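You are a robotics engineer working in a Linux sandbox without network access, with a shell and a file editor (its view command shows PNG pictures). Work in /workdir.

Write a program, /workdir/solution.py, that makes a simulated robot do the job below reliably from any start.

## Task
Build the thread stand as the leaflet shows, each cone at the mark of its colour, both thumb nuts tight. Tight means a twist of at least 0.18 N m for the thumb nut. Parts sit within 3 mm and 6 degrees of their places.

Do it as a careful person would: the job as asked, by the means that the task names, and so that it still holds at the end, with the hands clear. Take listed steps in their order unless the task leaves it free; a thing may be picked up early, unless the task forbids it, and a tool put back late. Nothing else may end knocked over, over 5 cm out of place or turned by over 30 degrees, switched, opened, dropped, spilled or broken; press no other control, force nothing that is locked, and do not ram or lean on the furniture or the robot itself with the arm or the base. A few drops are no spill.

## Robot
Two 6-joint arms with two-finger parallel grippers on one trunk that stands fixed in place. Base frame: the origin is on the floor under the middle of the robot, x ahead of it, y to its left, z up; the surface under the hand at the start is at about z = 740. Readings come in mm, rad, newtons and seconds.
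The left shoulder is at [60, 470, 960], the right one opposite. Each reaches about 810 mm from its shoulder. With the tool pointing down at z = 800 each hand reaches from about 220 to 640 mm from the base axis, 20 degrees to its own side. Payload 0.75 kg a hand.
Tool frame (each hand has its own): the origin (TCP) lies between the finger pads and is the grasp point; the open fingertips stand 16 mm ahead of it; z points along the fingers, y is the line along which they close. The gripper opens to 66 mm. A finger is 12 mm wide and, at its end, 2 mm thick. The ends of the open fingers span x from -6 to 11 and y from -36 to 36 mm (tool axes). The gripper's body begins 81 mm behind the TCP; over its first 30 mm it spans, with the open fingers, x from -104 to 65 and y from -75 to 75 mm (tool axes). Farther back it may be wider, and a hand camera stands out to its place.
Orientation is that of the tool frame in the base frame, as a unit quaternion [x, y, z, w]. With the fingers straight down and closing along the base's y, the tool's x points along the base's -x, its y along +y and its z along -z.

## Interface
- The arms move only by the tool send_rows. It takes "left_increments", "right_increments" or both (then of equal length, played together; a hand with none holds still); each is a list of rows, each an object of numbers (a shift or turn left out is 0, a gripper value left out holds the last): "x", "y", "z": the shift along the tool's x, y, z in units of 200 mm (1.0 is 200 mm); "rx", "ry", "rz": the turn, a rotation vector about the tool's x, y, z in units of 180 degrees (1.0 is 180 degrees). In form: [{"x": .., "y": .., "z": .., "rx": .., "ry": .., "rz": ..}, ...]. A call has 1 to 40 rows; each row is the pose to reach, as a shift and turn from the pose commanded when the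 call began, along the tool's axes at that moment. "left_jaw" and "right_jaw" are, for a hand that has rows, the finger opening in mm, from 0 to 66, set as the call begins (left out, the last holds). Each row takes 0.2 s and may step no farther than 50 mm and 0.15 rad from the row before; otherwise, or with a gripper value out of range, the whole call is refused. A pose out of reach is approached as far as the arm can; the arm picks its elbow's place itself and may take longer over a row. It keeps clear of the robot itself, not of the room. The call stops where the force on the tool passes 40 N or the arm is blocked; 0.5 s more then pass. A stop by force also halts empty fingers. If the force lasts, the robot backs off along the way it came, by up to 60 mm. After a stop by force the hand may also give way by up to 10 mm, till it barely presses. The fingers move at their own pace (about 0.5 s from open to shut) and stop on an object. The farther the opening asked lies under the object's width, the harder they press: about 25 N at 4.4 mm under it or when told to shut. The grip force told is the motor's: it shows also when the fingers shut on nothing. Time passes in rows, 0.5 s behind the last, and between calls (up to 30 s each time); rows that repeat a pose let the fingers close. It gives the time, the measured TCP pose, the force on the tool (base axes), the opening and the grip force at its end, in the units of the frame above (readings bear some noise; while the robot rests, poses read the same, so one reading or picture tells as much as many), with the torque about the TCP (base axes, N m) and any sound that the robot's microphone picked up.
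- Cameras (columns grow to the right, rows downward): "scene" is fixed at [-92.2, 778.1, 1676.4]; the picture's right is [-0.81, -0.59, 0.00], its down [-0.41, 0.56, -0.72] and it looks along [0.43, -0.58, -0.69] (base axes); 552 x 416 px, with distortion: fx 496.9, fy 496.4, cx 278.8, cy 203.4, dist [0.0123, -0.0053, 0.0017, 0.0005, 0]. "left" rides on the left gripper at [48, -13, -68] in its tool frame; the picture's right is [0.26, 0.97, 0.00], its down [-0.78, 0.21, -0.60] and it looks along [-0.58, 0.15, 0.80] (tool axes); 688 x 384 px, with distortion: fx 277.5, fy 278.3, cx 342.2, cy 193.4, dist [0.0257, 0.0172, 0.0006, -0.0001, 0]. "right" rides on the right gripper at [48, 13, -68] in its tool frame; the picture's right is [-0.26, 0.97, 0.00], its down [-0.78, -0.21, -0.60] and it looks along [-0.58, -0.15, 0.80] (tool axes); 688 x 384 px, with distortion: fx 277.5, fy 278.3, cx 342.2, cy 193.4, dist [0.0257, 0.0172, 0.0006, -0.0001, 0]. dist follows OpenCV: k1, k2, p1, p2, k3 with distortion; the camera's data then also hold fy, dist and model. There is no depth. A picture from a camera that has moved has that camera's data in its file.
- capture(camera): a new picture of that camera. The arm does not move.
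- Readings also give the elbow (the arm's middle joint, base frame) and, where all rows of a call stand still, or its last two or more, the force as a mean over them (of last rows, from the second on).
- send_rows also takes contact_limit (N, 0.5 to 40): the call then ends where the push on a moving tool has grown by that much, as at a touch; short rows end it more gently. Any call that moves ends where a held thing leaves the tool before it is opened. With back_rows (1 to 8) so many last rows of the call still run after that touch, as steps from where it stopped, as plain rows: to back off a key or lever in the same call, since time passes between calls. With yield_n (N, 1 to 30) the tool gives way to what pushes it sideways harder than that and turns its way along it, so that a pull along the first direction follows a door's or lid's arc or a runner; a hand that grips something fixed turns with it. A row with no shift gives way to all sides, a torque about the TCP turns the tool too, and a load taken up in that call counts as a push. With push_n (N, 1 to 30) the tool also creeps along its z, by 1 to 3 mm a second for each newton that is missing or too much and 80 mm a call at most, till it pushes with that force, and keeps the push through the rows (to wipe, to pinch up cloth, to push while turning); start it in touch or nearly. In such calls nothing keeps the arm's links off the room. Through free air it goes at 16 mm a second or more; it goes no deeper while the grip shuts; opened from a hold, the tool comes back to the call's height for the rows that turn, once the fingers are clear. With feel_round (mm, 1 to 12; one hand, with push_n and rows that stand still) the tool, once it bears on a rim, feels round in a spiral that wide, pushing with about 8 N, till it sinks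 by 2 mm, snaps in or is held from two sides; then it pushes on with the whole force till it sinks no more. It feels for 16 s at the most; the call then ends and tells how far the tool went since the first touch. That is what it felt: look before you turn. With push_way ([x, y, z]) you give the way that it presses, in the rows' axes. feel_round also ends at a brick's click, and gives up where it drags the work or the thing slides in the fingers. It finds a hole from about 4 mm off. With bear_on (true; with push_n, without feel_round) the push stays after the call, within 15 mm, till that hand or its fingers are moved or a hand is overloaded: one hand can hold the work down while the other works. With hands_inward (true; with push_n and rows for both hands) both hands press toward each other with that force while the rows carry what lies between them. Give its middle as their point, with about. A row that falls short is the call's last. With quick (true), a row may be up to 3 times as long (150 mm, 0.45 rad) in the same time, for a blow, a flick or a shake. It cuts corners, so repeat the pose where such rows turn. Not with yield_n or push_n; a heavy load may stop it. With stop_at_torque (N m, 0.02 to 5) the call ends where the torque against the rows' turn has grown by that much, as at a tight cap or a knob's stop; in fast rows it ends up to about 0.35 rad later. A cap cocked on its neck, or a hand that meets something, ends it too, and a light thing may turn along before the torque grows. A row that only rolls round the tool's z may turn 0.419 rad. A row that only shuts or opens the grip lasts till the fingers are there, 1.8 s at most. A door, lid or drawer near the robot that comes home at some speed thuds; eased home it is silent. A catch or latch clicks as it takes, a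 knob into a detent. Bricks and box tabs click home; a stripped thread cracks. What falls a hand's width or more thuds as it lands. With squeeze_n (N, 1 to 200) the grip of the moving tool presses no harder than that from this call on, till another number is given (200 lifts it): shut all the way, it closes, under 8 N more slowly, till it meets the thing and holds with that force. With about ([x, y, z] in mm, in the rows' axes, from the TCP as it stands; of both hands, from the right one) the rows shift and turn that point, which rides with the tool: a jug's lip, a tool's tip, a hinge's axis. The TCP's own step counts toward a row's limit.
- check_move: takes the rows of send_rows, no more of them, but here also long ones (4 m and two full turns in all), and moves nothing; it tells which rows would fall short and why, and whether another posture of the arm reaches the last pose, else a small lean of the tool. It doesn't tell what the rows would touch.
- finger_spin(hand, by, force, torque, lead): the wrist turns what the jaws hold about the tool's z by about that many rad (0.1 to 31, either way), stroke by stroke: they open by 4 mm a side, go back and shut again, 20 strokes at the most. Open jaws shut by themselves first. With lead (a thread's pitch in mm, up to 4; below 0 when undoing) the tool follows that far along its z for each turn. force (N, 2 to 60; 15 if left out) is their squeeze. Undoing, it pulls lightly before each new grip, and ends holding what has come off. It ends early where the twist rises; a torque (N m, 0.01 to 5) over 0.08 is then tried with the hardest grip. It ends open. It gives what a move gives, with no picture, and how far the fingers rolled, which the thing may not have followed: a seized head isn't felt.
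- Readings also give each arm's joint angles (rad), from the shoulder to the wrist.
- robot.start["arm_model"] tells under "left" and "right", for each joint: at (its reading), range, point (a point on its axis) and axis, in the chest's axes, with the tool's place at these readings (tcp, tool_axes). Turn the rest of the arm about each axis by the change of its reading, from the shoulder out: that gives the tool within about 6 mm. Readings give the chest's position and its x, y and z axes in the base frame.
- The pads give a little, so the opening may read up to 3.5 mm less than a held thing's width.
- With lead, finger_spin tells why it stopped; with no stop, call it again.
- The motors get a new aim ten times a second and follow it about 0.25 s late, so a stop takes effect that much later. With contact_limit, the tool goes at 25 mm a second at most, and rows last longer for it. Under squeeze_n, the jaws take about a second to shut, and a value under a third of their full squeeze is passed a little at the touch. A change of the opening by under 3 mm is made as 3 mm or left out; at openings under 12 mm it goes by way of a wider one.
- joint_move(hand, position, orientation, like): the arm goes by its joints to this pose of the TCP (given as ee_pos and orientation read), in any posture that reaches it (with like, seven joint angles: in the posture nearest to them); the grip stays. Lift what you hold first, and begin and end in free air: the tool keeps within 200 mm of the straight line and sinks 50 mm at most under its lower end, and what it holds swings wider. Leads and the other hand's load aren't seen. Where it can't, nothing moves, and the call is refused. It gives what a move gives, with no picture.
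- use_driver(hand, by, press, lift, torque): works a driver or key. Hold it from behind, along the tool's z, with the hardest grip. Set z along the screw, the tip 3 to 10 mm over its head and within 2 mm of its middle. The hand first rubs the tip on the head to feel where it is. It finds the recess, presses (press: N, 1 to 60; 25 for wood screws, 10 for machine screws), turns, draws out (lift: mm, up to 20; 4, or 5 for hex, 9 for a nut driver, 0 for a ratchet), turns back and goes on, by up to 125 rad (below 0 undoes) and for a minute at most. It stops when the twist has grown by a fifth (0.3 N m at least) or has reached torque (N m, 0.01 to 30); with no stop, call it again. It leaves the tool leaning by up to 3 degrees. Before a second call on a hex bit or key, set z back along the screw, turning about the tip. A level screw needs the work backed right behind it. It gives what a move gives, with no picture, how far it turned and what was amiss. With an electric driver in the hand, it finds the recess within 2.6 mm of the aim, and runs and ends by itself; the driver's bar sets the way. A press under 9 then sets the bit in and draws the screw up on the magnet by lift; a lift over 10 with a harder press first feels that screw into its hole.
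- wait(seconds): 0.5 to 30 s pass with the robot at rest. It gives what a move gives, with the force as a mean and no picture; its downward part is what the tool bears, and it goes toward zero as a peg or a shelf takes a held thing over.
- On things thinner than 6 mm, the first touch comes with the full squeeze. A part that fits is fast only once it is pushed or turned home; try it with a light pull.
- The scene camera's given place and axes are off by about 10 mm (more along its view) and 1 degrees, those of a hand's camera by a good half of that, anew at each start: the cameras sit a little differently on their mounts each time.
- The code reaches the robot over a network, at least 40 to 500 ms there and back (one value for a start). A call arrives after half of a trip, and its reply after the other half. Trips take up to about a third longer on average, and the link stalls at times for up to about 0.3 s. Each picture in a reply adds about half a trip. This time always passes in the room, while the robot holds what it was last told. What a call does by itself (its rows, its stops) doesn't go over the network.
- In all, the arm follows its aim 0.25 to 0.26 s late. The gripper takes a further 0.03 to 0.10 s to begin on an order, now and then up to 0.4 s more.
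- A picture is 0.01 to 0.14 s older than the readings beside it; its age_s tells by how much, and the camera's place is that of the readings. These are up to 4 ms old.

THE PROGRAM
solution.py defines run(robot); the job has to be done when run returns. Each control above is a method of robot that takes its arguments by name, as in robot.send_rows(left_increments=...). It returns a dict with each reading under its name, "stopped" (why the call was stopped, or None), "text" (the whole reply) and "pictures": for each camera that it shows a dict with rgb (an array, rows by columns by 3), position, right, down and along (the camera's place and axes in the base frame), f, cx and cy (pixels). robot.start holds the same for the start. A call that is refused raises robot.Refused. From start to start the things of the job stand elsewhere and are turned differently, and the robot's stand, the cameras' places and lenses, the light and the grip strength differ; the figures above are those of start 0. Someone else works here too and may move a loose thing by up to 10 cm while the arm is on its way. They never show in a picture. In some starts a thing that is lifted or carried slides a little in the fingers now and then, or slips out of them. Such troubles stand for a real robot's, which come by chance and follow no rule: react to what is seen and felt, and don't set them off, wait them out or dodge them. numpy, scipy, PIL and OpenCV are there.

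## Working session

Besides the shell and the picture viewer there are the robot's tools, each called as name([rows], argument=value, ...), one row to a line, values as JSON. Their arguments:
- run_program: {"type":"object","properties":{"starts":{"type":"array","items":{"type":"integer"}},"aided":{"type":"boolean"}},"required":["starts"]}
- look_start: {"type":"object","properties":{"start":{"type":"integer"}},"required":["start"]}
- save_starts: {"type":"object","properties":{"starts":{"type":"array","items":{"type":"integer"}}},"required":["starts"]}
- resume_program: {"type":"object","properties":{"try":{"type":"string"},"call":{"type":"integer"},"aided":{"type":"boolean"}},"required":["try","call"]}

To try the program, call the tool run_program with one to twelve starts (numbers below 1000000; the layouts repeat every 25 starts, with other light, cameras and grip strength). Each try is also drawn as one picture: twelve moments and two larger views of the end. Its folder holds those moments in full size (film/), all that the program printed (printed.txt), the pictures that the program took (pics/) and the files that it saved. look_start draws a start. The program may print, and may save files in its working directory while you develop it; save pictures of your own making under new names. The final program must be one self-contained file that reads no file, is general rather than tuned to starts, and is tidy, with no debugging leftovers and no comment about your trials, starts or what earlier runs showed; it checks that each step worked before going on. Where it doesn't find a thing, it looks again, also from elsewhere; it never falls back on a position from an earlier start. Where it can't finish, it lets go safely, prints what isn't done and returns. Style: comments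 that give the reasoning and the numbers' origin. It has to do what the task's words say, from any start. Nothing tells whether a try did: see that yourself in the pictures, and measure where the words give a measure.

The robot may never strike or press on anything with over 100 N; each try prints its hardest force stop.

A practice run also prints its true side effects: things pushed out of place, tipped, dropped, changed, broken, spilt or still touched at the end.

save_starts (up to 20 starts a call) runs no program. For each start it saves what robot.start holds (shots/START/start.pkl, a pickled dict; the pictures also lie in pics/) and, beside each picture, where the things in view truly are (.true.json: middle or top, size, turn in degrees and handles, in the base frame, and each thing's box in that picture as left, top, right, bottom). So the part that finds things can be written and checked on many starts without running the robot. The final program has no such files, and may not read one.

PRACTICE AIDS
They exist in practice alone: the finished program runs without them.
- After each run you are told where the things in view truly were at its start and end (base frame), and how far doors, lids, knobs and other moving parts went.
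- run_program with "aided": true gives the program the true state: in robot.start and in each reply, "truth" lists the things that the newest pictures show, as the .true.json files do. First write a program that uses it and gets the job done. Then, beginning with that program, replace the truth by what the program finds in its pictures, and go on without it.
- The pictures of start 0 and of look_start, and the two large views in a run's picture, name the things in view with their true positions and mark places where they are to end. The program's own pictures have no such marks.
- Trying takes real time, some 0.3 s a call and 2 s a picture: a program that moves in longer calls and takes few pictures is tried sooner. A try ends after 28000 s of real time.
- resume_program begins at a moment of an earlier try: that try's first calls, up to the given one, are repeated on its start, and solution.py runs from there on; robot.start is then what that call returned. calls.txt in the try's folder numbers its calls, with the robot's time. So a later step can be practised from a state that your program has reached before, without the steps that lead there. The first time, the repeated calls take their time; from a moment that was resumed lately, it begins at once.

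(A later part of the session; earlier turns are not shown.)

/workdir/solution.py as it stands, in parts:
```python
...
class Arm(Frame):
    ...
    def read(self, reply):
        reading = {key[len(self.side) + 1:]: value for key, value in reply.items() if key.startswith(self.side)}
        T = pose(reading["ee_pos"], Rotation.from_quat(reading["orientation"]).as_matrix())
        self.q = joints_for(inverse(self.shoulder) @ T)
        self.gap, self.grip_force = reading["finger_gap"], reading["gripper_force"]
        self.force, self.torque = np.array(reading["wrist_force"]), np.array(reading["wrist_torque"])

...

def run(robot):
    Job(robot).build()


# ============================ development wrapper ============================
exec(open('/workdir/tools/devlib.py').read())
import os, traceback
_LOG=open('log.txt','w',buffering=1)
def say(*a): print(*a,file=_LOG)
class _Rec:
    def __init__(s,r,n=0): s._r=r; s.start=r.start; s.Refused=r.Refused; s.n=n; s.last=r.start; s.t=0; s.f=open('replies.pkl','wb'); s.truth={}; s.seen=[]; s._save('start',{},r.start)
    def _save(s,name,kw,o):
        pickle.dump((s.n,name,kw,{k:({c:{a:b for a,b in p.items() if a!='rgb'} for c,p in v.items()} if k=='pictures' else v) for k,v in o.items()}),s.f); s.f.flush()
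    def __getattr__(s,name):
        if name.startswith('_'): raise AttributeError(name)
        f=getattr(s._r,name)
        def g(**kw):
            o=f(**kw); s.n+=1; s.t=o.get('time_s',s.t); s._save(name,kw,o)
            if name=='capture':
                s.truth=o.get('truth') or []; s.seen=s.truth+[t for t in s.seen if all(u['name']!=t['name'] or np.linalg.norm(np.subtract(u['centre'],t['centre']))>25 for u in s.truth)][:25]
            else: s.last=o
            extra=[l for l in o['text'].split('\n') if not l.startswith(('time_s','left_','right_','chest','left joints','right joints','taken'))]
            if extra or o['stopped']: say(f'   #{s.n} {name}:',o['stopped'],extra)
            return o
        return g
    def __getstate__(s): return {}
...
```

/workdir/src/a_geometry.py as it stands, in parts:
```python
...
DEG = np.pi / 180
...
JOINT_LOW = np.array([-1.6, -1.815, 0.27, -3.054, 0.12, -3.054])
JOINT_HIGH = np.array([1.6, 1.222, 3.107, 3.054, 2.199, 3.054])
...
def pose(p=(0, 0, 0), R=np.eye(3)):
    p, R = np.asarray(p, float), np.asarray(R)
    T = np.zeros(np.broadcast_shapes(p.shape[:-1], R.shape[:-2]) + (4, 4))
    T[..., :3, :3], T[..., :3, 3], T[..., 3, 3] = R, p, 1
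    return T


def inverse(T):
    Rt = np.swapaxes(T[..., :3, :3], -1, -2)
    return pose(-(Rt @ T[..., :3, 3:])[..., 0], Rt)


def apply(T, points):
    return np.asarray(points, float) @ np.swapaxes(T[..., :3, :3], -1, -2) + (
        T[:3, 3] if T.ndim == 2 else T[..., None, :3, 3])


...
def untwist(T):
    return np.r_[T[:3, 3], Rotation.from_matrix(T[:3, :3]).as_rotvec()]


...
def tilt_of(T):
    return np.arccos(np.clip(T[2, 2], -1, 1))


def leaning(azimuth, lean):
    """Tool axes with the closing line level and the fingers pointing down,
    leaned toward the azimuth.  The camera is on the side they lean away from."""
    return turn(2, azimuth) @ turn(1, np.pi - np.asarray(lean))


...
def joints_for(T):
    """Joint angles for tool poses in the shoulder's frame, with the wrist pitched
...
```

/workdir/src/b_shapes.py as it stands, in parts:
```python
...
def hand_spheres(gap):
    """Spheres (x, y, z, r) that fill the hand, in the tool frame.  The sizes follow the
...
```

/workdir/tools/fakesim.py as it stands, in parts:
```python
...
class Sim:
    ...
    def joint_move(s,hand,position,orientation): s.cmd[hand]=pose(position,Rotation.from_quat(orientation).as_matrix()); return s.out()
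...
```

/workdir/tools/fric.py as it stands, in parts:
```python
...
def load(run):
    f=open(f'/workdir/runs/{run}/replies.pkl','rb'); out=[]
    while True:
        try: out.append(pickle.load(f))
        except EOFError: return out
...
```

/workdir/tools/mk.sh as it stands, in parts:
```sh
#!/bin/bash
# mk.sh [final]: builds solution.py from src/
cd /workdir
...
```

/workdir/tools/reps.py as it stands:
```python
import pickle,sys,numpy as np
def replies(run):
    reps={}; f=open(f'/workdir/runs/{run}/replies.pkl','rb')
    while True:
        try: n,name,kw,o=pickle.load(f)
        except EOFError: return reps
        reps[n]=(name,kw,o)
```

```bash
cd /workdir; python3 - <<'E'
s=open('src/a_geometry.py').read()
s+='''

def run(robot):
    import pickle,time
    st=robot.start; rng=np.random.default_rng(1); out=[]; t0=time.time()
    for side in ('left','right'):
        sh=pose(np.add(st["chest position"], st["arm_model"][side]["point"][1]))
        T0=pose(st[side+'_ee_pos'],Rotation.from_quat(st[side+'_orientation']).as_matrix())
        r=robot.joint_move(hand=side,position=list(st[side+'_ee_pos']),orientation=list(st[side+'_orientation']))
        n=0
        while n<(130 if side=='left' else 30):
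            y=rng.uniform(-100,620)*(1 if side=='left' else -1); z=rng.choice([755,755,790,850,900,950,1000,1080])
            az=np.arctan2(y-sh[1,3],200)+rng.uniform(-1.2,1.2); lean=rng.choice([0,10,20,30,45])*DEG
            xs=np.arange(330,60,-10.)
            T=pose(np.c_[xs,0*xs+y,0*xs+z],leaning(az,lean))
            q=joints_for(inverse(sh)@T); ok=np.logical_and.accumulate(((q>JOINT_LOW-(0.5,0,0,0,0,0))&(q<JOINT_HIGH+(0.5,0,0,0,0,0))).all(1))
            if ok.sum()<14: continue
            T=T[ok]; steps=np.array([untwist(inverse(T0)@t) for t in T])/np.repeat([200,np.pi],3)
            rows=[dict(zip(("x","y","z","rx","ry","rz"),s)) for s in steps.tolist()]
            try: text=robot.check_move(**{side+'_increments':rows})['text']
            except Exception as e: text='REFUSED '+str(e)
            out.append((side,T,text)); n+=1
            if n<4 and side=='left': print(y,z,len(T),text[:700])
    pickle.dump(out,open('probe.pkl','wb')); print(time.time()-t0)
'''
open('solution.py','w').write(s)
E
```

```text
(no output)
```

run_program(starts=[15], aided=true)

```text
start 15: the program ran to its end; ended at 13 s after 162 calls; force stops 0; side effects: none; picture: runs/024_start15/film.png
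truly, at the start (base frame, mm): thread stand foot middle [400.0, 168.0, 797.0], turned -90.0 degrees; square post middle [500.0, 353.0, 866.0], turned -90.0 degrees; square post middle [560.0, 353.0, 866.0], turned -90.0 degrees; cone dish middle [293.0, -136.0, 750.0], turned -95.0 degrees; cone holder middle [527.0, 246.0, 757.0], turned -130.0 degrees; binding thread cone middle [585.0, 461.0, 824.0], turned 121.0 degrees; cone dish middle [424.0, -125.0, 750.0], turned -93.0 degrees; cone holder middle [515.0, 160.0, 757.0], turned -174.0 degrees; binding thread cone middle [285.0, 458.0, 824.0], turned -40.0 degrees; cone dish middle [580.0, -148.0, 750.0], turned -59.0 degrees; cone holder middle [545.0, 105.0, 757.0], turned -99.0 degrees; binding thread cone middle [409.0, 456.0, 824.0], turned 5.0 degrees; thread guide bar middle [297.0, 156.0, 758.0], turned -92.0 degrees; thumb nut middle [517.0, 40.0, 749.0], turned -20.0 degrees; thumb nut middle [514.0, -14.0, 749.0], turned 78.0 degrees; bar rest middle [297.0, 156.0, 747.0], turned -92.0 degrees
truly, at the end (base frame, mm): thread stand foot middle [400.0, 168.0, 797.0], turned -90.0 degrees; square post middle [500.0, 353.0, 866.0], turned -90.0 degrees; square post middle [560.0, 353.0, 866.0], turned -90.0 degrees; cone dish middle [293.0, -136.0, 750.0], turned -95.0 degrees; cone holder middle [527.0, 246.0, 757.0], turned -130.0 degrees; binding thread cone middle [585.0, 461.0, 824.0], turned 121.0 degrees; cone dish middle [424.0, -125.0, 750.0], turned -93.0 degrees; cone holder middle [515.0, 160.0, 757.0], turned -174.0 degrees; binding thread cone middle [285.0, 458.0, 824.0], turned -40.0 degrees; cone dish middle [580.0, -148.0, 750.0], turned -59.0 degrees; cone holder middle [545.0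, 105.0, 757.0], turned -99.0 degrees; binding thread cone middle [409.0, 456.0, 824.0], turned 5.0 degrees; thread guide bar middle [297.0, 156.0, 758.0], turned -92.0 degrees; thumb nut middle [517.0, 40.0, 749.0], turned -20.0 degrees; thumb nut middle [514.0, -14.0, 749.0], turned 78.0 degrees; bar rest middle [297.0, 156.0, 747.0], turned -92.0 degrees
268.5115697841848 1000 27 every row is in reach
-80.15743846499078 1000 27 left hand would fall short: row 1, 2, 3, 4, 5, 6, 7, 8, 9, 10, 11, 12, 13, 14, 15, 16, 17, 18, 19, 20, 21, 22, 23, 24, 25, 26, 27 (row 1: the arm would meet the other arm; short by 72.0 mm and 0.384 rad; another posture of the arm reaches the last pose)
137.40683587934635 850 27 left hand would fall short: row 13, 14, 15, 16, 17, 18, 19, 20, 21, 22, 23, 24, 25, 26, 27 (row 13: the arm would meet the robot's body; short by 4.0 mm and 0.0 rad; no clear posture reaches the last pose from here)
85.38257765769958
```

```bash
cd /workdir; cat > /tmp/t8.py <<'E'
exec(open('/workdir/tools/ckload.py').read())
import re
out=pickle.load(open('/workdir/runs/024_start15/probe.pkl','rb')); rows=[]; free=[]
for side,T,text in out:
    m=re.search(r'\(row (\d+): (.*?);',text)
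    if not m: free.append(T); continue
    k=int(m[1])-1; free.append(T[:k])
    if 'body' in m[2]: rows.append((side,T[k],k))
print(len(rows),len(out))
H=hand_spheres(66)
for side,T,k in sorted(rows,key=lambda r:(r[1][2,3],r[1][1,3])):
    c=apply(T,H[:,:3]); d=c[:,0]-H[:,3]; low=c[:,2]-H[:,3]<850
    print(side[0],T[:3,3].round().astype(int),'lean %d az %d'%(180-tilt_of(T)/DEG,np.arctan2(-T[1,0],-T[0,0])/DEG),k,'minx %d at z %d'%(d.min(),c[d.argmin(),2]),'| low minx %d'%d[low].min(initial=999))
E
OMP_NUM_THREADS=1 python3 /tmp/t8.py | cut -c1-100
```

```text
99 160
r [ 260 -337  755] lean 30 az -17 7 minx 130 at z 928 | low minx 160
r [ 290 -107  755] lean 45 az 28 4 minx 131 at z 896 | low minx 148
l [250 -53 755] lean 0 az -108 8 minx 178 at z 827 | low minx 178
r [240 -49 755] lean 20 az 102 9 minx 174 at z 827 | low minx 174
l [240 -25 755] lean 10 az -117 9 minx 176 at z 828 | low minx 176
l [250 -21 755] lean 10 az -97 8 minx 180 at z 828 | low minx 180
l [250  -5 755] lean 10 az -89 8 minx 179 at z 824 | low minx 179
l [250  14 755] lean 10 az -77 8 minx 176 at z 824 | low minx 176
l [250  18 755] lean 10 az -91 8 minx 180 at z 828 | low minx 180
l [220  20 755] lean 45 az -113 11 minx 170 at z 815 | low minx 170
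l [290  45 755] lean 45 az -29 4 minx 132 at z 896 | low minx 149
l [250  47 755] lean 10 az -58 8 minx 176 at z 824 | low minx 176
r [250  50 755] lean 0 az 114 8 minx 179 at z 827 | low minx 179
l [250  92 755] lean 10 az -17 8 minx 168 at z 820 | low minx 168
l [310 106 755] lean 45 az 2 2 minx 134 at z 896 | low minx 153
l [250 122 755] lean 10 az 0 8 minx 169 at z 820 | low minx 169
l [250 178 755] lean 0 az -113 8 minx 179 at z 827 | low minx 179
l [240 189 755] lean 10 az 10 9 minx 158 at z 820 | low minx 158
l [250 537 755] lean 10 az -47 8 minx 179 at z 824 | low minx 179
l [250 617 755] lean 10 az 2 8 minx 168 at z 820 | low minx 168
r [ 230 -273  790] lean 0 az 48 10 minx 167 at z 862 | low minx 167
r [200 -26 790] lean 0 az 7 13 minx 130 at z 866 | low minx 168
l [230 -24 790] lean 30 az -84 10 minx 155 at z 847 | low minx 155
l [240  -8 790] lean 10 az -58 9 minx 166 at z 859 | low minx 166
r [240   1 790] lean 20 az 71 9 minx 162 at z 854 | low minx 162
l [240  16 790] lean 20 az -74 9 minx 162 at z 854 | low minx 162
r [240  30 790] lean 10 az 62 9 minx 165 at z 859 | low minx 165
l [230 107 790] lean 30 az -95 10 minx 162 at z 858 | low minx 162
l [240 163 790] lean 20 az -75 9 minx 163 at z 854 | low minx 163
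l [240 259 790] lean 20 az -36 9 minx 150 at z 977 | low minx 155
l [240 264 790] lean 30 az -73 9 minx 159 at z 847 | low minx 159
l [220 272 790] lean 0 az -27 11 minx 151 at z 866 | low minx 170
l [230 287 790] lean 20 az 20 10 minx 131 at z 977 | low minx 139
l [220 299 790] lean 45 az -109 11 minx 166 at z 850 | low minx 166
l [240 397 790] lean 20 az -78 9 minx 164 at z 854 | low minx 164
l [240 410 790] lean 10 az -14 9 minx 158 at z 855 | low minx 158
l [240 445 790] lean 10 az -26 9 minx 160 at z 855 | low minx 160
l [260 459 790] lean 30 az 54 7 minx 167 at z 963 | low minx 174
l [230 499 790] lean 0 az 52 10 minx 165 at z 862 | low minx 165
l [260 524 790] lean 30 az 57 7 minx 172 at z 963 | low minx 174
l [230 557 790] lean 20 az -3 10 minx 127 at z 977 | low minx 138
l [240 596 790] lean 20 az 78 9 minx 164 at z 854 | low minx 164
r [ 190 -358  850] lean 10 az -9 14 minx 108 at z 915 | low minx 181
r [ 210 -249  850] lean 20 az 98 12 minx 142 at z 922 | low minx 173
r [210 -95 850] lean 30 az 103 12 minx 147 at z 918 | low minx 164
l [180 -82 850] lean 30 az -12 15 minx 48 at z 1023 | low minx 155
l [180 -55 850] lean 30 az -20 15 minx 52 at z 1023 | low minx 149
r [190 -28 850] lean 45 az 38 14 minx 44 at z 991 | low minx 148
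l [210  26 850] lean 20 az -82 12 minx 136 at z 914 | low minx 173
l [190  38 850] lean 0 az -16 14 minx 120 at z 926 | low minx 176
l [210  53 850] lean 30 az -94 12 minx 142 at z 918 | low minx 161
l [200  56 850] lean 20 az -69 13 minx 121 at z 914 | low minx 164
l [200 100 850] lean 20 az -53 13 minx 120 at z 914 | low minx 168
l [180 102 850] lean 20 az 4 15 minx 77 at z 1037 | low minx 174
l [210 137 850] lean 30 az -86 12 minx 137 at z 907 | low minx 160
l [200 163 850] lean 0 az -37 13 minx 134 at z 926 | low minx 175
l [200 222 850] lean 10 az -54 13 minx 127 at z 919 | low minx 168
l [190 322 850] lean 45 az -5 14 minx 15 at z 991 | low minx 168
l [200 347 850] lean 10 az -45 13 minx 129 at z 915 | low minx 171
l [220 391 850] lean 20 az -33 11 minx 128 at z 1037 | low minx 197
l [240 423 850] lean 45 az -75 9 minx 156 at z 893 | low minx 189
l [210 444 850] lean 0 az -53 12 minx 144 at z 922 | low minx 178
l [230 486 850] lean 20 az -26 10 minx 134 at z 1037 | low minx 211
l [250 508 850] lean 45 az -54 8 minx 134 at z 991 | low minx 202
l [230 530 850] lean 20 az -40 10 minx 144 at z 1037 | low minx 204
l [190 552 850] lean 0 az -4 14 minx 121 at z 926 | low minx 183
l [220 582 850] lean 30 az 40 11 minx 110 at z 1023 | low minx 178
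l [180 595 850] lean 20 az 3 15 minx 77 at z 1037 | low minx 175
l [ 80 619 850] lean 10 az 84 25 minx 8 at z 919 | low minx 42
r [ 190 -437  900] lean 10 az -47 14 minx 119 at z 969 | low minx 999
r [ 180 -411  900] lean 30 az 58 15 minx 93 at z 1073 | low minx 999
l [140 355 900] lean 30 az -94 19 minx 71 at z 968 | low minx 999
l [170 383 900] lean 30 az -69 16 minx 87 at z 957 | low minx 999
l [220 398 900] lean 45 az -39 11 minx 76 at z 1041 | low minx 999
l [210 422 900] lean 30 az -22 12 minx 83 at z 1073 | low minx 999
l [190 500 900] lean 0 az 53 14 minx 124 at z 972 | low minx 999
l [190 506 900] lean 10 az 75 14 minx 116 at z 969 | low minx 999
l [200 561 900] lean 45 az -13 13 minx 28 at z 1041 | low minx 999
l [180 580 900] lean 45 az 94 15 minx 113 at z 960 | low minx 999
r [ 170 -569  950] lean 45 az -76 16 minx 87 at z 993 | low minx 999
r [ 140 -540  950] lean 45 az 36 19 minx -7 at z 1091 | low minx 999
r [ 200 -414  950] lean 45 az 51 13 minx 78 at z 1091 | low minx 999
l [100 398 950] lean 0 az -34 23 minx 33 at z 1026 | low minx 999
l [160 447 950] lean 20 az 50 17 minx 80 at z 1014 | low minx 999
r [ 170 -573 1000] lean 45 az 2 16 minx -5 at z 1141 | low minx 999
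r [ 140 -539 1000] lean 30 az -31 19 minx 20 at z 1173 | low minx 999
r [ 130 -386 1000] lean 30 az 32 20 minx 12 at z 1173 | low minx 999
l [  70  305 1000] lean 45 az -81 26 minx -8 at z 1043 | low minx 999
l [ 110  350 1000] lean 30 az -27 22 minx -12 at z 1173 | low minx 999
l [  90  437 1000] lean 0 az 32 24 minx 23 at z 1076 | low minx 999
l [ 130  454 1000] lean 20 az -52 20 minx 50 at z 1064 | low minx 999
l [ 100  467 1000] lean 0 az 40 23 minx 35 at z 1076 | low minx 999
l [  90  495 1000] lean 0 az -48 24 minx 27 at z 1072 | low minx 999
l [  70  499 1000] lean 0 az 25 26 minx 1 at z 1076 | low minx 999
l [ 190  520 1000] lean 45 az 10 14 minx 16 at z 1141 | low minx 999
l [ 100  544 1000] lean 20 az 32 23 minx 8 at z 1187 | low minx 999
l [ 130  593 1000] lean 30 az 9 20 minx -2 at z 1173 | low minx 999
l [  80  600 1080] lean 30 az 73 25 minx 0 at z 1137 | low minx 999
l [ 100  611 1080] lean 20 az 7 23 minx -1 at z 1267 | low minx 999
```

```bash
cd /workdir; ls; wc -l src/*; cat src/b_shapes.py
```

```text
__pycache__
drop.json
drops
old
pics
runs
shots
solution.py
src
start0
tools
v
   154 src/a_geometry.py
   315 src/b_shapes.py
   212 src/c_vision.py
    78 src/d_belief.py
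   209 src/e_arm.py
   456 src/f_world.py
   116 src/g_trace.py
   272 src/h_plan.py
   332 src/i_handle.py
   326 src/j_job.py
  2470 total
# ----------------------------------------------------------------------------
# Shapes: the edges that a camera can find on a part, and its solid bodies.
# ----------------------------------------------------------------------------

# How a face differs from what lies across its edge, as weights on R, G, B.
# White parts beat the wood most in blue, green ones fall short of it in red.
WHITE = (0.0, 0.2, 0.8)
LIT = (0.33, 0.34, 0.33)
DARK = (-0.45, -0.4, -0.15)
GREEN = (-1.0, 0.0, 0.0)
TUBE = (-0.8, 0.6, 0.0)     # a cone's green core, even against black thread
ANY = (0.0, 0.0, 0.0)       # a change of colour, either way


class Shape:
    """Edges are kept as samples.  Each lies between a main face and a second
    one.  It is an outline where one of them is seen and a crease where both are."""

    def __init__(self):
        self.parts = []         # sampled edges
        self.flanks = []        # cone flanks, whose outline depends on the view
        self.boxes = []         # (low corner, high corner)
        self.drums = []         # (x, y, z low, z high, r low, r high)

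    def add_edge(self, points, tangent, main, second, outline, crease):
        n = len(points)
        looks = [np.full(3, np.nan) if look is None else look for look in (outline, crease)]
        self.parts.append([np.broadcast_to(np.asarray(a, float), (n, 3))
                           for a in (points, tangent, main, second, *looks)])

    def line(self, a, b, main, second, outline, crease=None, step=4.0):
        a, b = np.array(a, float), np.array(b, float)
        n = int(np.clip(round(np.linalg.norm(b - a) / step), 4, 48))
        t = np.linspace(0.5, n - 0.5, n)[:, None] / n * 0.9 + 0.05
        self.add_edge(a + t * (b - a), unit(b - a), unit(np.array(main, float)),
                      unit(np.array(second, float)), outline, crease)

    def ring(self, r, z, main, second, outline, crease=None, at=(0, 0), n=24):
        """A level circle; the faces' normals are given as (outward, upward).
        Each quarter counts as an edge of its own."""
        for a in np.split((np.arange(n) + 0.5) * 2 * np.pi / n, 4):
            out = np.c_[np.cos(a), np.sin(a), 0 * a]
            self.add_edge(r * out + (*at, z), np.cross(UP, out), unit(main[0] * out + main[1] * UP),
                          unit(second[0] * out + second[1] * UP), outline, crease)

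    def frame(self, half_x, half_y, z, up, outline, crease=None, at=(0, 0), hole=False, step=4.0):
        """The four edges of a level face that looks up (1) or down (-1), or of a hole in it."""
        corners = np.array([(1, 1), (-1, 1), (-1, -1), (1, -1), (1, 1)]) * (half_x, half_y)
        for a, b in zip(corners, corners[1:]):
            wall = unit(np.r_[a + b, 0.0]) * (-1 if hole else 1)
            self.line((*(a + at), z), (*(b + at), z), up * UP, wall, outline, crease, step)

    def uprights(self, half_x, half_y, low, high, outline, crease, at=(0, 0), step=4.0):
        for sx, sy in ((1, 1), (-1, 1), (-1, -1), (1, -1)):
            x, y = at[0] + sx * half_x, at[1] + sy * half_y
            self.line((x, y, low), (x, y, high), (sx, 0, 0), (0, sy, 0), outline, crease, step)

    def drum(self, low, high, r_low, r_high, look=None, at=(0, 0), n=6):
        self.drums.append((*at, low, high, r_low, r_high))
        if look is not None:
            self.flanks.append((*at, low, high, r_low, r_high, look, n))

    def box(self, half_x, half_y, low, high, at=(0, 0)):
        self.boxes.append((np.array([at[0] - half_x, at[1] - half_y, low]),
                           np.array([at[0] + half_x, at[1] + half_y, high])))

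    def edges(self, eye):
        """The samples as seen from eye: points, tangents, a direction into the
        face that is seen, its look (NaN if the edge is hidden) and edge numbers."""
        points, tangent, main, second, outline, crease = (np.vstack(a) for a in zip(*self.parts))
        group = np.repeat(np.arange(len(self.parts)), [len(p[0]) for p in self.parts])
        ray = unit(eye - points)
        facing = np.c_[(main * ray).sum(1), (second * ray).sum(1)]
        sees_main, sees_second = (facing > 0.02).T
        look = np.where((sees_main & sees_second)[:, None], crease, outline)
        # A face seen nearly edge-on puts a crease too close to the outline to tell them apart.
        look[~(sees_main | sees_second) | sees_main & sees_second & (facing.min(1) < 0.08)] = np.nan
        own, other = (np.where(sees_main[:, None], a, b) for a, b in ((main, second), (second, main)))
        into = unit((own * other).sum(1)[:, None] * own - other)
        found = [(points, tangent, into, look, group)]
        for x, y, low, high, r_low, r_high, look, n in self.flanks:
            slope = (r_high - r_low) / (high - low)
            cosine = (r_low + slope * (eye[2] - low)) / max(np.hypot(eye[0] - x, eye[1] - y), 1e-6)
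            z = np.linspace(low, high, 2 * n + 1)[1::2, None]
            for way in (1, -1):
                a = np.arctan2(eye[1] - y, eye[0] - x) + way * np.arccos(np.clip(cosine, -1, 1))
                out = np.array([np.cos(a), np.sin(a), 0])
                found.append(((x, y, 0) + (r_low + slope * (z - low)) * out + z * UP,
                              np.tile(unit(UP + slope * out), (n, 1)), np.tile(-out, (n, 1)),
                              np.tile(look if abs(cosine) < 0.97 else (np.nan,) * 3, (n, 1)),
                              np.full(n, len(self.parts) + len(found))))
        return [np.concatenate(a) for a in zip(*found)]

    def hides(self, eye, points, margin):
        """Whether the body, grown by margin, cuts the lines from eye to points."""
        way = points - eye
        way = np.where(np.abs(way) < 1e-9, 1e-9, way)
        end = 1 - 1.5 / np.linalg.norm(way, axis=1)     # an edge does not hide itself
        hidden = np.zeros(len(points), bool)
        for low, high in self.boxes:
            a, b = (low - margin - eye) / way, (high + margin - eye) / way
            hidden |= np.maximum(np.minimum(a, b).max(1), 0) < np.minimum(np.maximum(a, b).min(1), end)
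        for x, y, low, high, r_low, r_high in self.drums:
            a, b = (low - margin - eye[2]) / way[:, 2], (high + margin - eye[2]) / way[:, 2]
            start, stop = np.maximum(np.minimum(a, b), 0), np.minimum(np.maximum(a, b), end)
            slope = (r_high - r_low) / (high - low)
            r, dr, off = r_low + margin + slope * (eye[2] - low), slope * way[:, 2], eye[:2] - (x, y)
            square = (way[:, :2] ** 2).sum(1) - dr ** 2
            linear = way[:, :2] @ off - r * dr
            nearest = np.clip(-linear / np.where(square > 1e-9, square, 1e-9), start, np.maximum(stop, start))
            inside = [square * t * t + 2 * linear * t + off @ off - r * r < 0 for t in (start, stop, nearest)]
            hidden |= (start < stop) & np.any(inside, 0)
        return hidden

    def distance(self, points):
        """From points (n x 3) to the nearest solid body; below 0 inside it."""
        beyond = [np.maximum(low - points, points - high) for low, high in self.boxes]
        for x, y, low, high, r_low, r_high in self.drums:
            radius = np.interp(points[:, 2], (low, high), (r_low, r_high))
            slant = (high - low) / np.hypot(high - low, r_high - r_low)
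            beyond.append(np.c_[(np.hypot(points[:, 0] - x, points[:, 1] - y) - radius) * slant,
                                np.maximum(low - points[:, 2], points[:, 2] - high)])
        return np.min([np.linalg.norm(np.maximum(b, 0), axis=1) + np.minimum(b.max(1), 0) for b in beyond], 0)

    def corners(self):
        """Points whose convex hull is the shape's."""
        circle = turn(2, np.arange(12) * np.pi / 6)[:, :, 0]
        return np.vstack([list(itertools.product(*zip(low, high))) for low, high in self.boxes]
                         + [r * circle + (x, y, z) for x, y, low, high, r_low, r_high in self.drums
                            for r, z in ((r_low, low), (r_high, high))])


# The parts, measured in calibrated close-ups.  Each stands on z = 0 with its middle
# on the z axis; the foot's and the bar's length lies along y.
SPINDLES = (110.0, 0.0, -110.0)
SOCKETS = (187.0, -187.0)
PLATE_TOP, SOCKET_TOP, SPINDLE_TOP = 14.2, 38.8, 115.0
HUB_TOP, HOLDER_TOP, NUT_TOP = 20.5, 33.8, 18.3
POST_SHOULDER, POST_TOP = 215.0, 237.0
BAR_TOP, REST_TOP, RACK_FLOOR = 7.8, 14.0, 8.0
RACK_SLOTS = (30.0, -30.0)
BENCH_FRONT, MAT_EDGE = -405.0, -355.0      # x and y from the leaflet's lower edge; the mat is the right neighbour's
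TOP, BOTTOM, OUTSIDE, INSIDE = (0, 1), (0, -1), (1, 0), (-1, 0)


def foot_shape():
    s = Shape()
    s.box(57.9, 204.8, 0, PLATE_TOP)
    s.frame(57.9, 204.8, PLATE_TOP, 1, WHITE, WHITE, step=6)
    s.frame(57.9, 204.8, 4.3, -1, WHITE, step=9)
    for y in SPINDLES:
        s.drum(PLATE_TOP, SPINDLE_TOP - 2, 4, 4, ANY, (0, y), n=12)
        s.ring(3.2, SPINDLE_TOP - 1, TOP, OUTSIDE, WHITE, None, (0, y), n=8)
        for way in (1, -1):     # the ends of the colour mark on the front face
            end = y + 22 * way
            s.line((-57.9, end, 6.3), (-57.9, end, 12.2), (-1, 0, 0), (0.1, -way, 0), WHITE, WHITE, step=10)
    for y in SOCKETS:
        s.box(14, 14, PLATE_TOP, SOCKET_TOP - 3, (0, y))
        s.frame(9.5, 9.5, SOCKET_TOP - 2.5, 1, None, LIT, (0, y), hole=True, step=3)
    return s


def dish_shape():
    s = Shape()
    s.drum(0, 3, 52.5, 52.5)
    s.drum(3, HUB_TOP, 10.5, 10.5)
    s.ring(53.7, 7.9, TOP, (1, -0.3), WHITE, WHITE, n=72)
    s.ring(10.5, HUB_TOP, TOP, OUTSIDE, None, LIT)
    s.ring(4.3, HUB_TOP, TOP, INSIDE, LIT, LIT, n=16)
    return s


def holder_shape():
    s = Shape()
    s.drum(0, 12, 14.3, 14.3, DARK, n=3)
    s.drum(12, HOLDER_TOP, 14.1, 10.9, DARK)
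    s.ring(14.1, 0, BOTTOM, OUTSIDE, DARK)
    s.ring(14.1, 12, (1, 0.2), OUTSIDE, DARK)
    s.ring(10.9, HOLDER_TOP, TOP, (1, 0.2), DARK, LIT)
    for z, face in ((0, BOTTOM), (HOLDER_TOP, TOP)):
        s.ring(4.1, z, face, INSIDE, LIT, LIT, n=12)
    return s


def nut_shape():
    s = Shape()
    s.drum(0, 6, 8.1, 8.1)
    s.drum(6, NUT_TOP, 13.8, 13.8, DARK, n=4)
    s.ring(8.1, 0, BOTTOM, OUTSIDE, DARK, n=16)
    s.ring(13.7, 6, BOTTOM, OUTSIDE, DARK)
    s.ring(13.5, NUT_TOP - 0.1, TOP, OUTSIDE, DARK)
    s.ring(12.9, NUT_TOP, TOP, OUTSIDE, None, LIT, n=16)        # inside the chamfer
    for z, face in ((0, BOTTOM), (NUT_TOP, TOP)):
        s.ring(3.15, z, face, INSIDE, LIT, LIT, n=12)
    return s


def post_shape():
    s = Shape()
    s.box(8, 8, 0, POST_SHOULDER)
    s.drum(POST_SHOULDER, POST_TOP - 1, 2.8, 2.8, ANY, n=5)
    for low, high in ((2, 70), (70, 140), (140, POST_SHOULDER)):
        s.uprights(8, 8, low, high, ANY, ANY, step=6)
    s.ring(2.4, POST_TOP - 0.3, TOP, (1, 0.7), ANY, n=8)
    s.frame(8, 8, 0, -1, ANY, step=3)
    s.frame(8, 8, POST_SHOULDER, 1, ANY, ANY, step=3)
    return s


def cone_shape():
    s = Shape()
    s.drum(0.3, 32, 46, 25.4, GREEN)
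    s.drum(32, 130, 23.4, 23.4, ANY, n=14)
    s.drum(130, 143, 23.4, 22.7)
    s.drum(143, 152.5, 22.7, 20.6, ANY, n=3)
    s.drum(152.5, 164, 20.6, 14, ANY, n=4)
    s.drum(164, 171.5, 13.5, 13.1, TUBE, n=3)
    s.drum(171.5, 174, 13.1, 11.3)
    s.ring(46, 0.3, (1, 1), BOTTOM, GREEN, n=48)
    s.ring(14, 164, (1, 0.5), OUTSIDE, None, TUBE, n=32)
    s.ring(11.4, 174, TOP, (1, 0.7), TUBE)
    s.ring(9.8, 174, TOP, INSIDE, LIT, LIT, n=16)
    return s


def bar_shape():
    s = Shape()
    s.box(12, 201.9, 0, BAR_TOP)
    s.frame(12, 201.9, BAR_TOP, 1, WHITE, WHITE)
    s.frame(12, 201.9, 0, -1, WHITE, step=8)
    for y in SOCKETS:
        s.ring(3.4, BAR_TOP, TOP, INSIDE, WHITE, WHITE, (0, y), n=12)
    for y in SPINDLES:
        s.ring(2, BAR_TOP, TOP, INSIDE, WHITE, WHITE, (0, y), n=8)
    return s


def rack_shape():
    """The black block in which the posts wait."""
    s = Shape()
    s.box(52, 22, 0, RACK_FLOOR)
    s.frame(52, 22, RACK_FLOOR, 1, DARK)
    s.frame(52, 22, 0, -1, DARK)
    for x in RACK_SLOTS:
        s.box(14, 14, RACK_FLOOR, 32, (x, 0))
    return s


def rests_shape():
    """The two black blocks on which the bar waits."""
    s = Shape()
    for y in (70, -70):
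        s.box(24, 16, 0, REST_TOP, (0, y))
    return s


SHEET_TOP = turn(1, 28 * DEG) @ (0, 0, 297)     # a leaflet is an A3 sheet that leans back by 28 degrees


def add_easel(s, at=(0, 0)):
    """A leaflet's body, as a stair that rises from the middle of its lower edge."""
    for x, _, z in np.arange(6)[:, None] / 6 * SHEET_TOP:
        s.box(80 - x / 2, 210, z, z + SHEET_TOP[2] / 6, (at[0] + 82 + x / 2, at[1]))


def leaflet_shape():
    s = Shape()
    face = np.cross(SHEET_TOP, (0, 1, 0))
    s.line((0, -210, 1), (0, 210, 1), face, -UP, WHITE, step=10)
    for y in (210, -210):
        s.line((0, y, 1), SHEET_TOP / 2 + (0, y, 0), face, (40, y, 0), ANY, ANY, step=10)
    add_easel(s)
    return s


def surroundings_shape():
    """What to keep clear of, measured from the middle of the leaflet's lower edge."""
    s = Shape()
    for x, y, top in (((-900, -460), (-2000, 2000), 95),        # the robot's platform
                      ((200, 600), (-2000, 2000), 900),         # the wall
                      ((-265, -115), (385, 540), 30),           # the left neighbour's tray,
                      ((-410, 0), (480, 1500), 40),             # small parts
                      ((-280, 0), (540, 1500), 140),            # and work
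                      ((-410, 200), (-1500, -420), 60),         # the right neighbour's parts
                      ((-20, 200), (-1500, -480), 300)):        # and leaflet
        s.box(np.ptp(x) / 2, np.ptp(y) / 2, -200, top, (np.mean(x), np.mean(y)))
    add_easel(s, (-42, 595))                                    # the left neighbour's leaflet
    return s


def fingers_shape(gap):
    """The fingers' outline in the tool frame, as the hand's camera sees it."""
    s = Shape()
    for way in (1, -1):
        g = way * gap / 2
        s.line((8.1, g, 16), (-1.8, g, 16), (0, -way, 0), (0, 0, 1), DARK, step=1.5)
        s.line((-1.8, g, 16), (-21.9, g + 5.55 * way, -40), (0, -way, 0), (-1, 0, 0.25), DARK, step=2.5)
        s.line((8.1, g + 1.9 * way, 16), (14.4, g + 15.9 * way, -16), (1, 0, 0.25), (0, way, 0.4), DARK, step=1.5)
    return s


def hand_spheres(gap):
    """Spheres (x, y, z, r) that fill the hand, in the tool frame.  The sizes follow the
    task's figures and pictures of one hand by the other."""
    g = gap / 2
    rods = [[(0, 0, -105, 27), (0, 0, -200, 34)],                   # motor and wrist
            [(-45, 0, -115, 14), (-80, 0, -110, 28)],               # bracket with its box
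            [(54, -14, -76, 14), (54, 14, -76, 14)],                # camera
            [(-8, -48, -84, 19), (-8, 48, -84, 19)], [(6, -48, -84, 19), (6, 48, -84, 19)]]     # rail
    for way in (1, -1):
        for x in (-13, 10):
            rods.append([(x / 4 + 2, way * (g + 9), -10, 7), (x, way * (g + 17), -45, 12),
                         (x, way * (g + 22), -72, 15)])
        rods.append([(3, way * (g + 1), 16, 0), (3, way * (g + 4), 2, 0)])    # the tips, as points
    return np.vstack([polyline(rod, max(1, round(np.linalg.norm(np.subtract(*rod[:2])) / 22))) for rod in rods])
```

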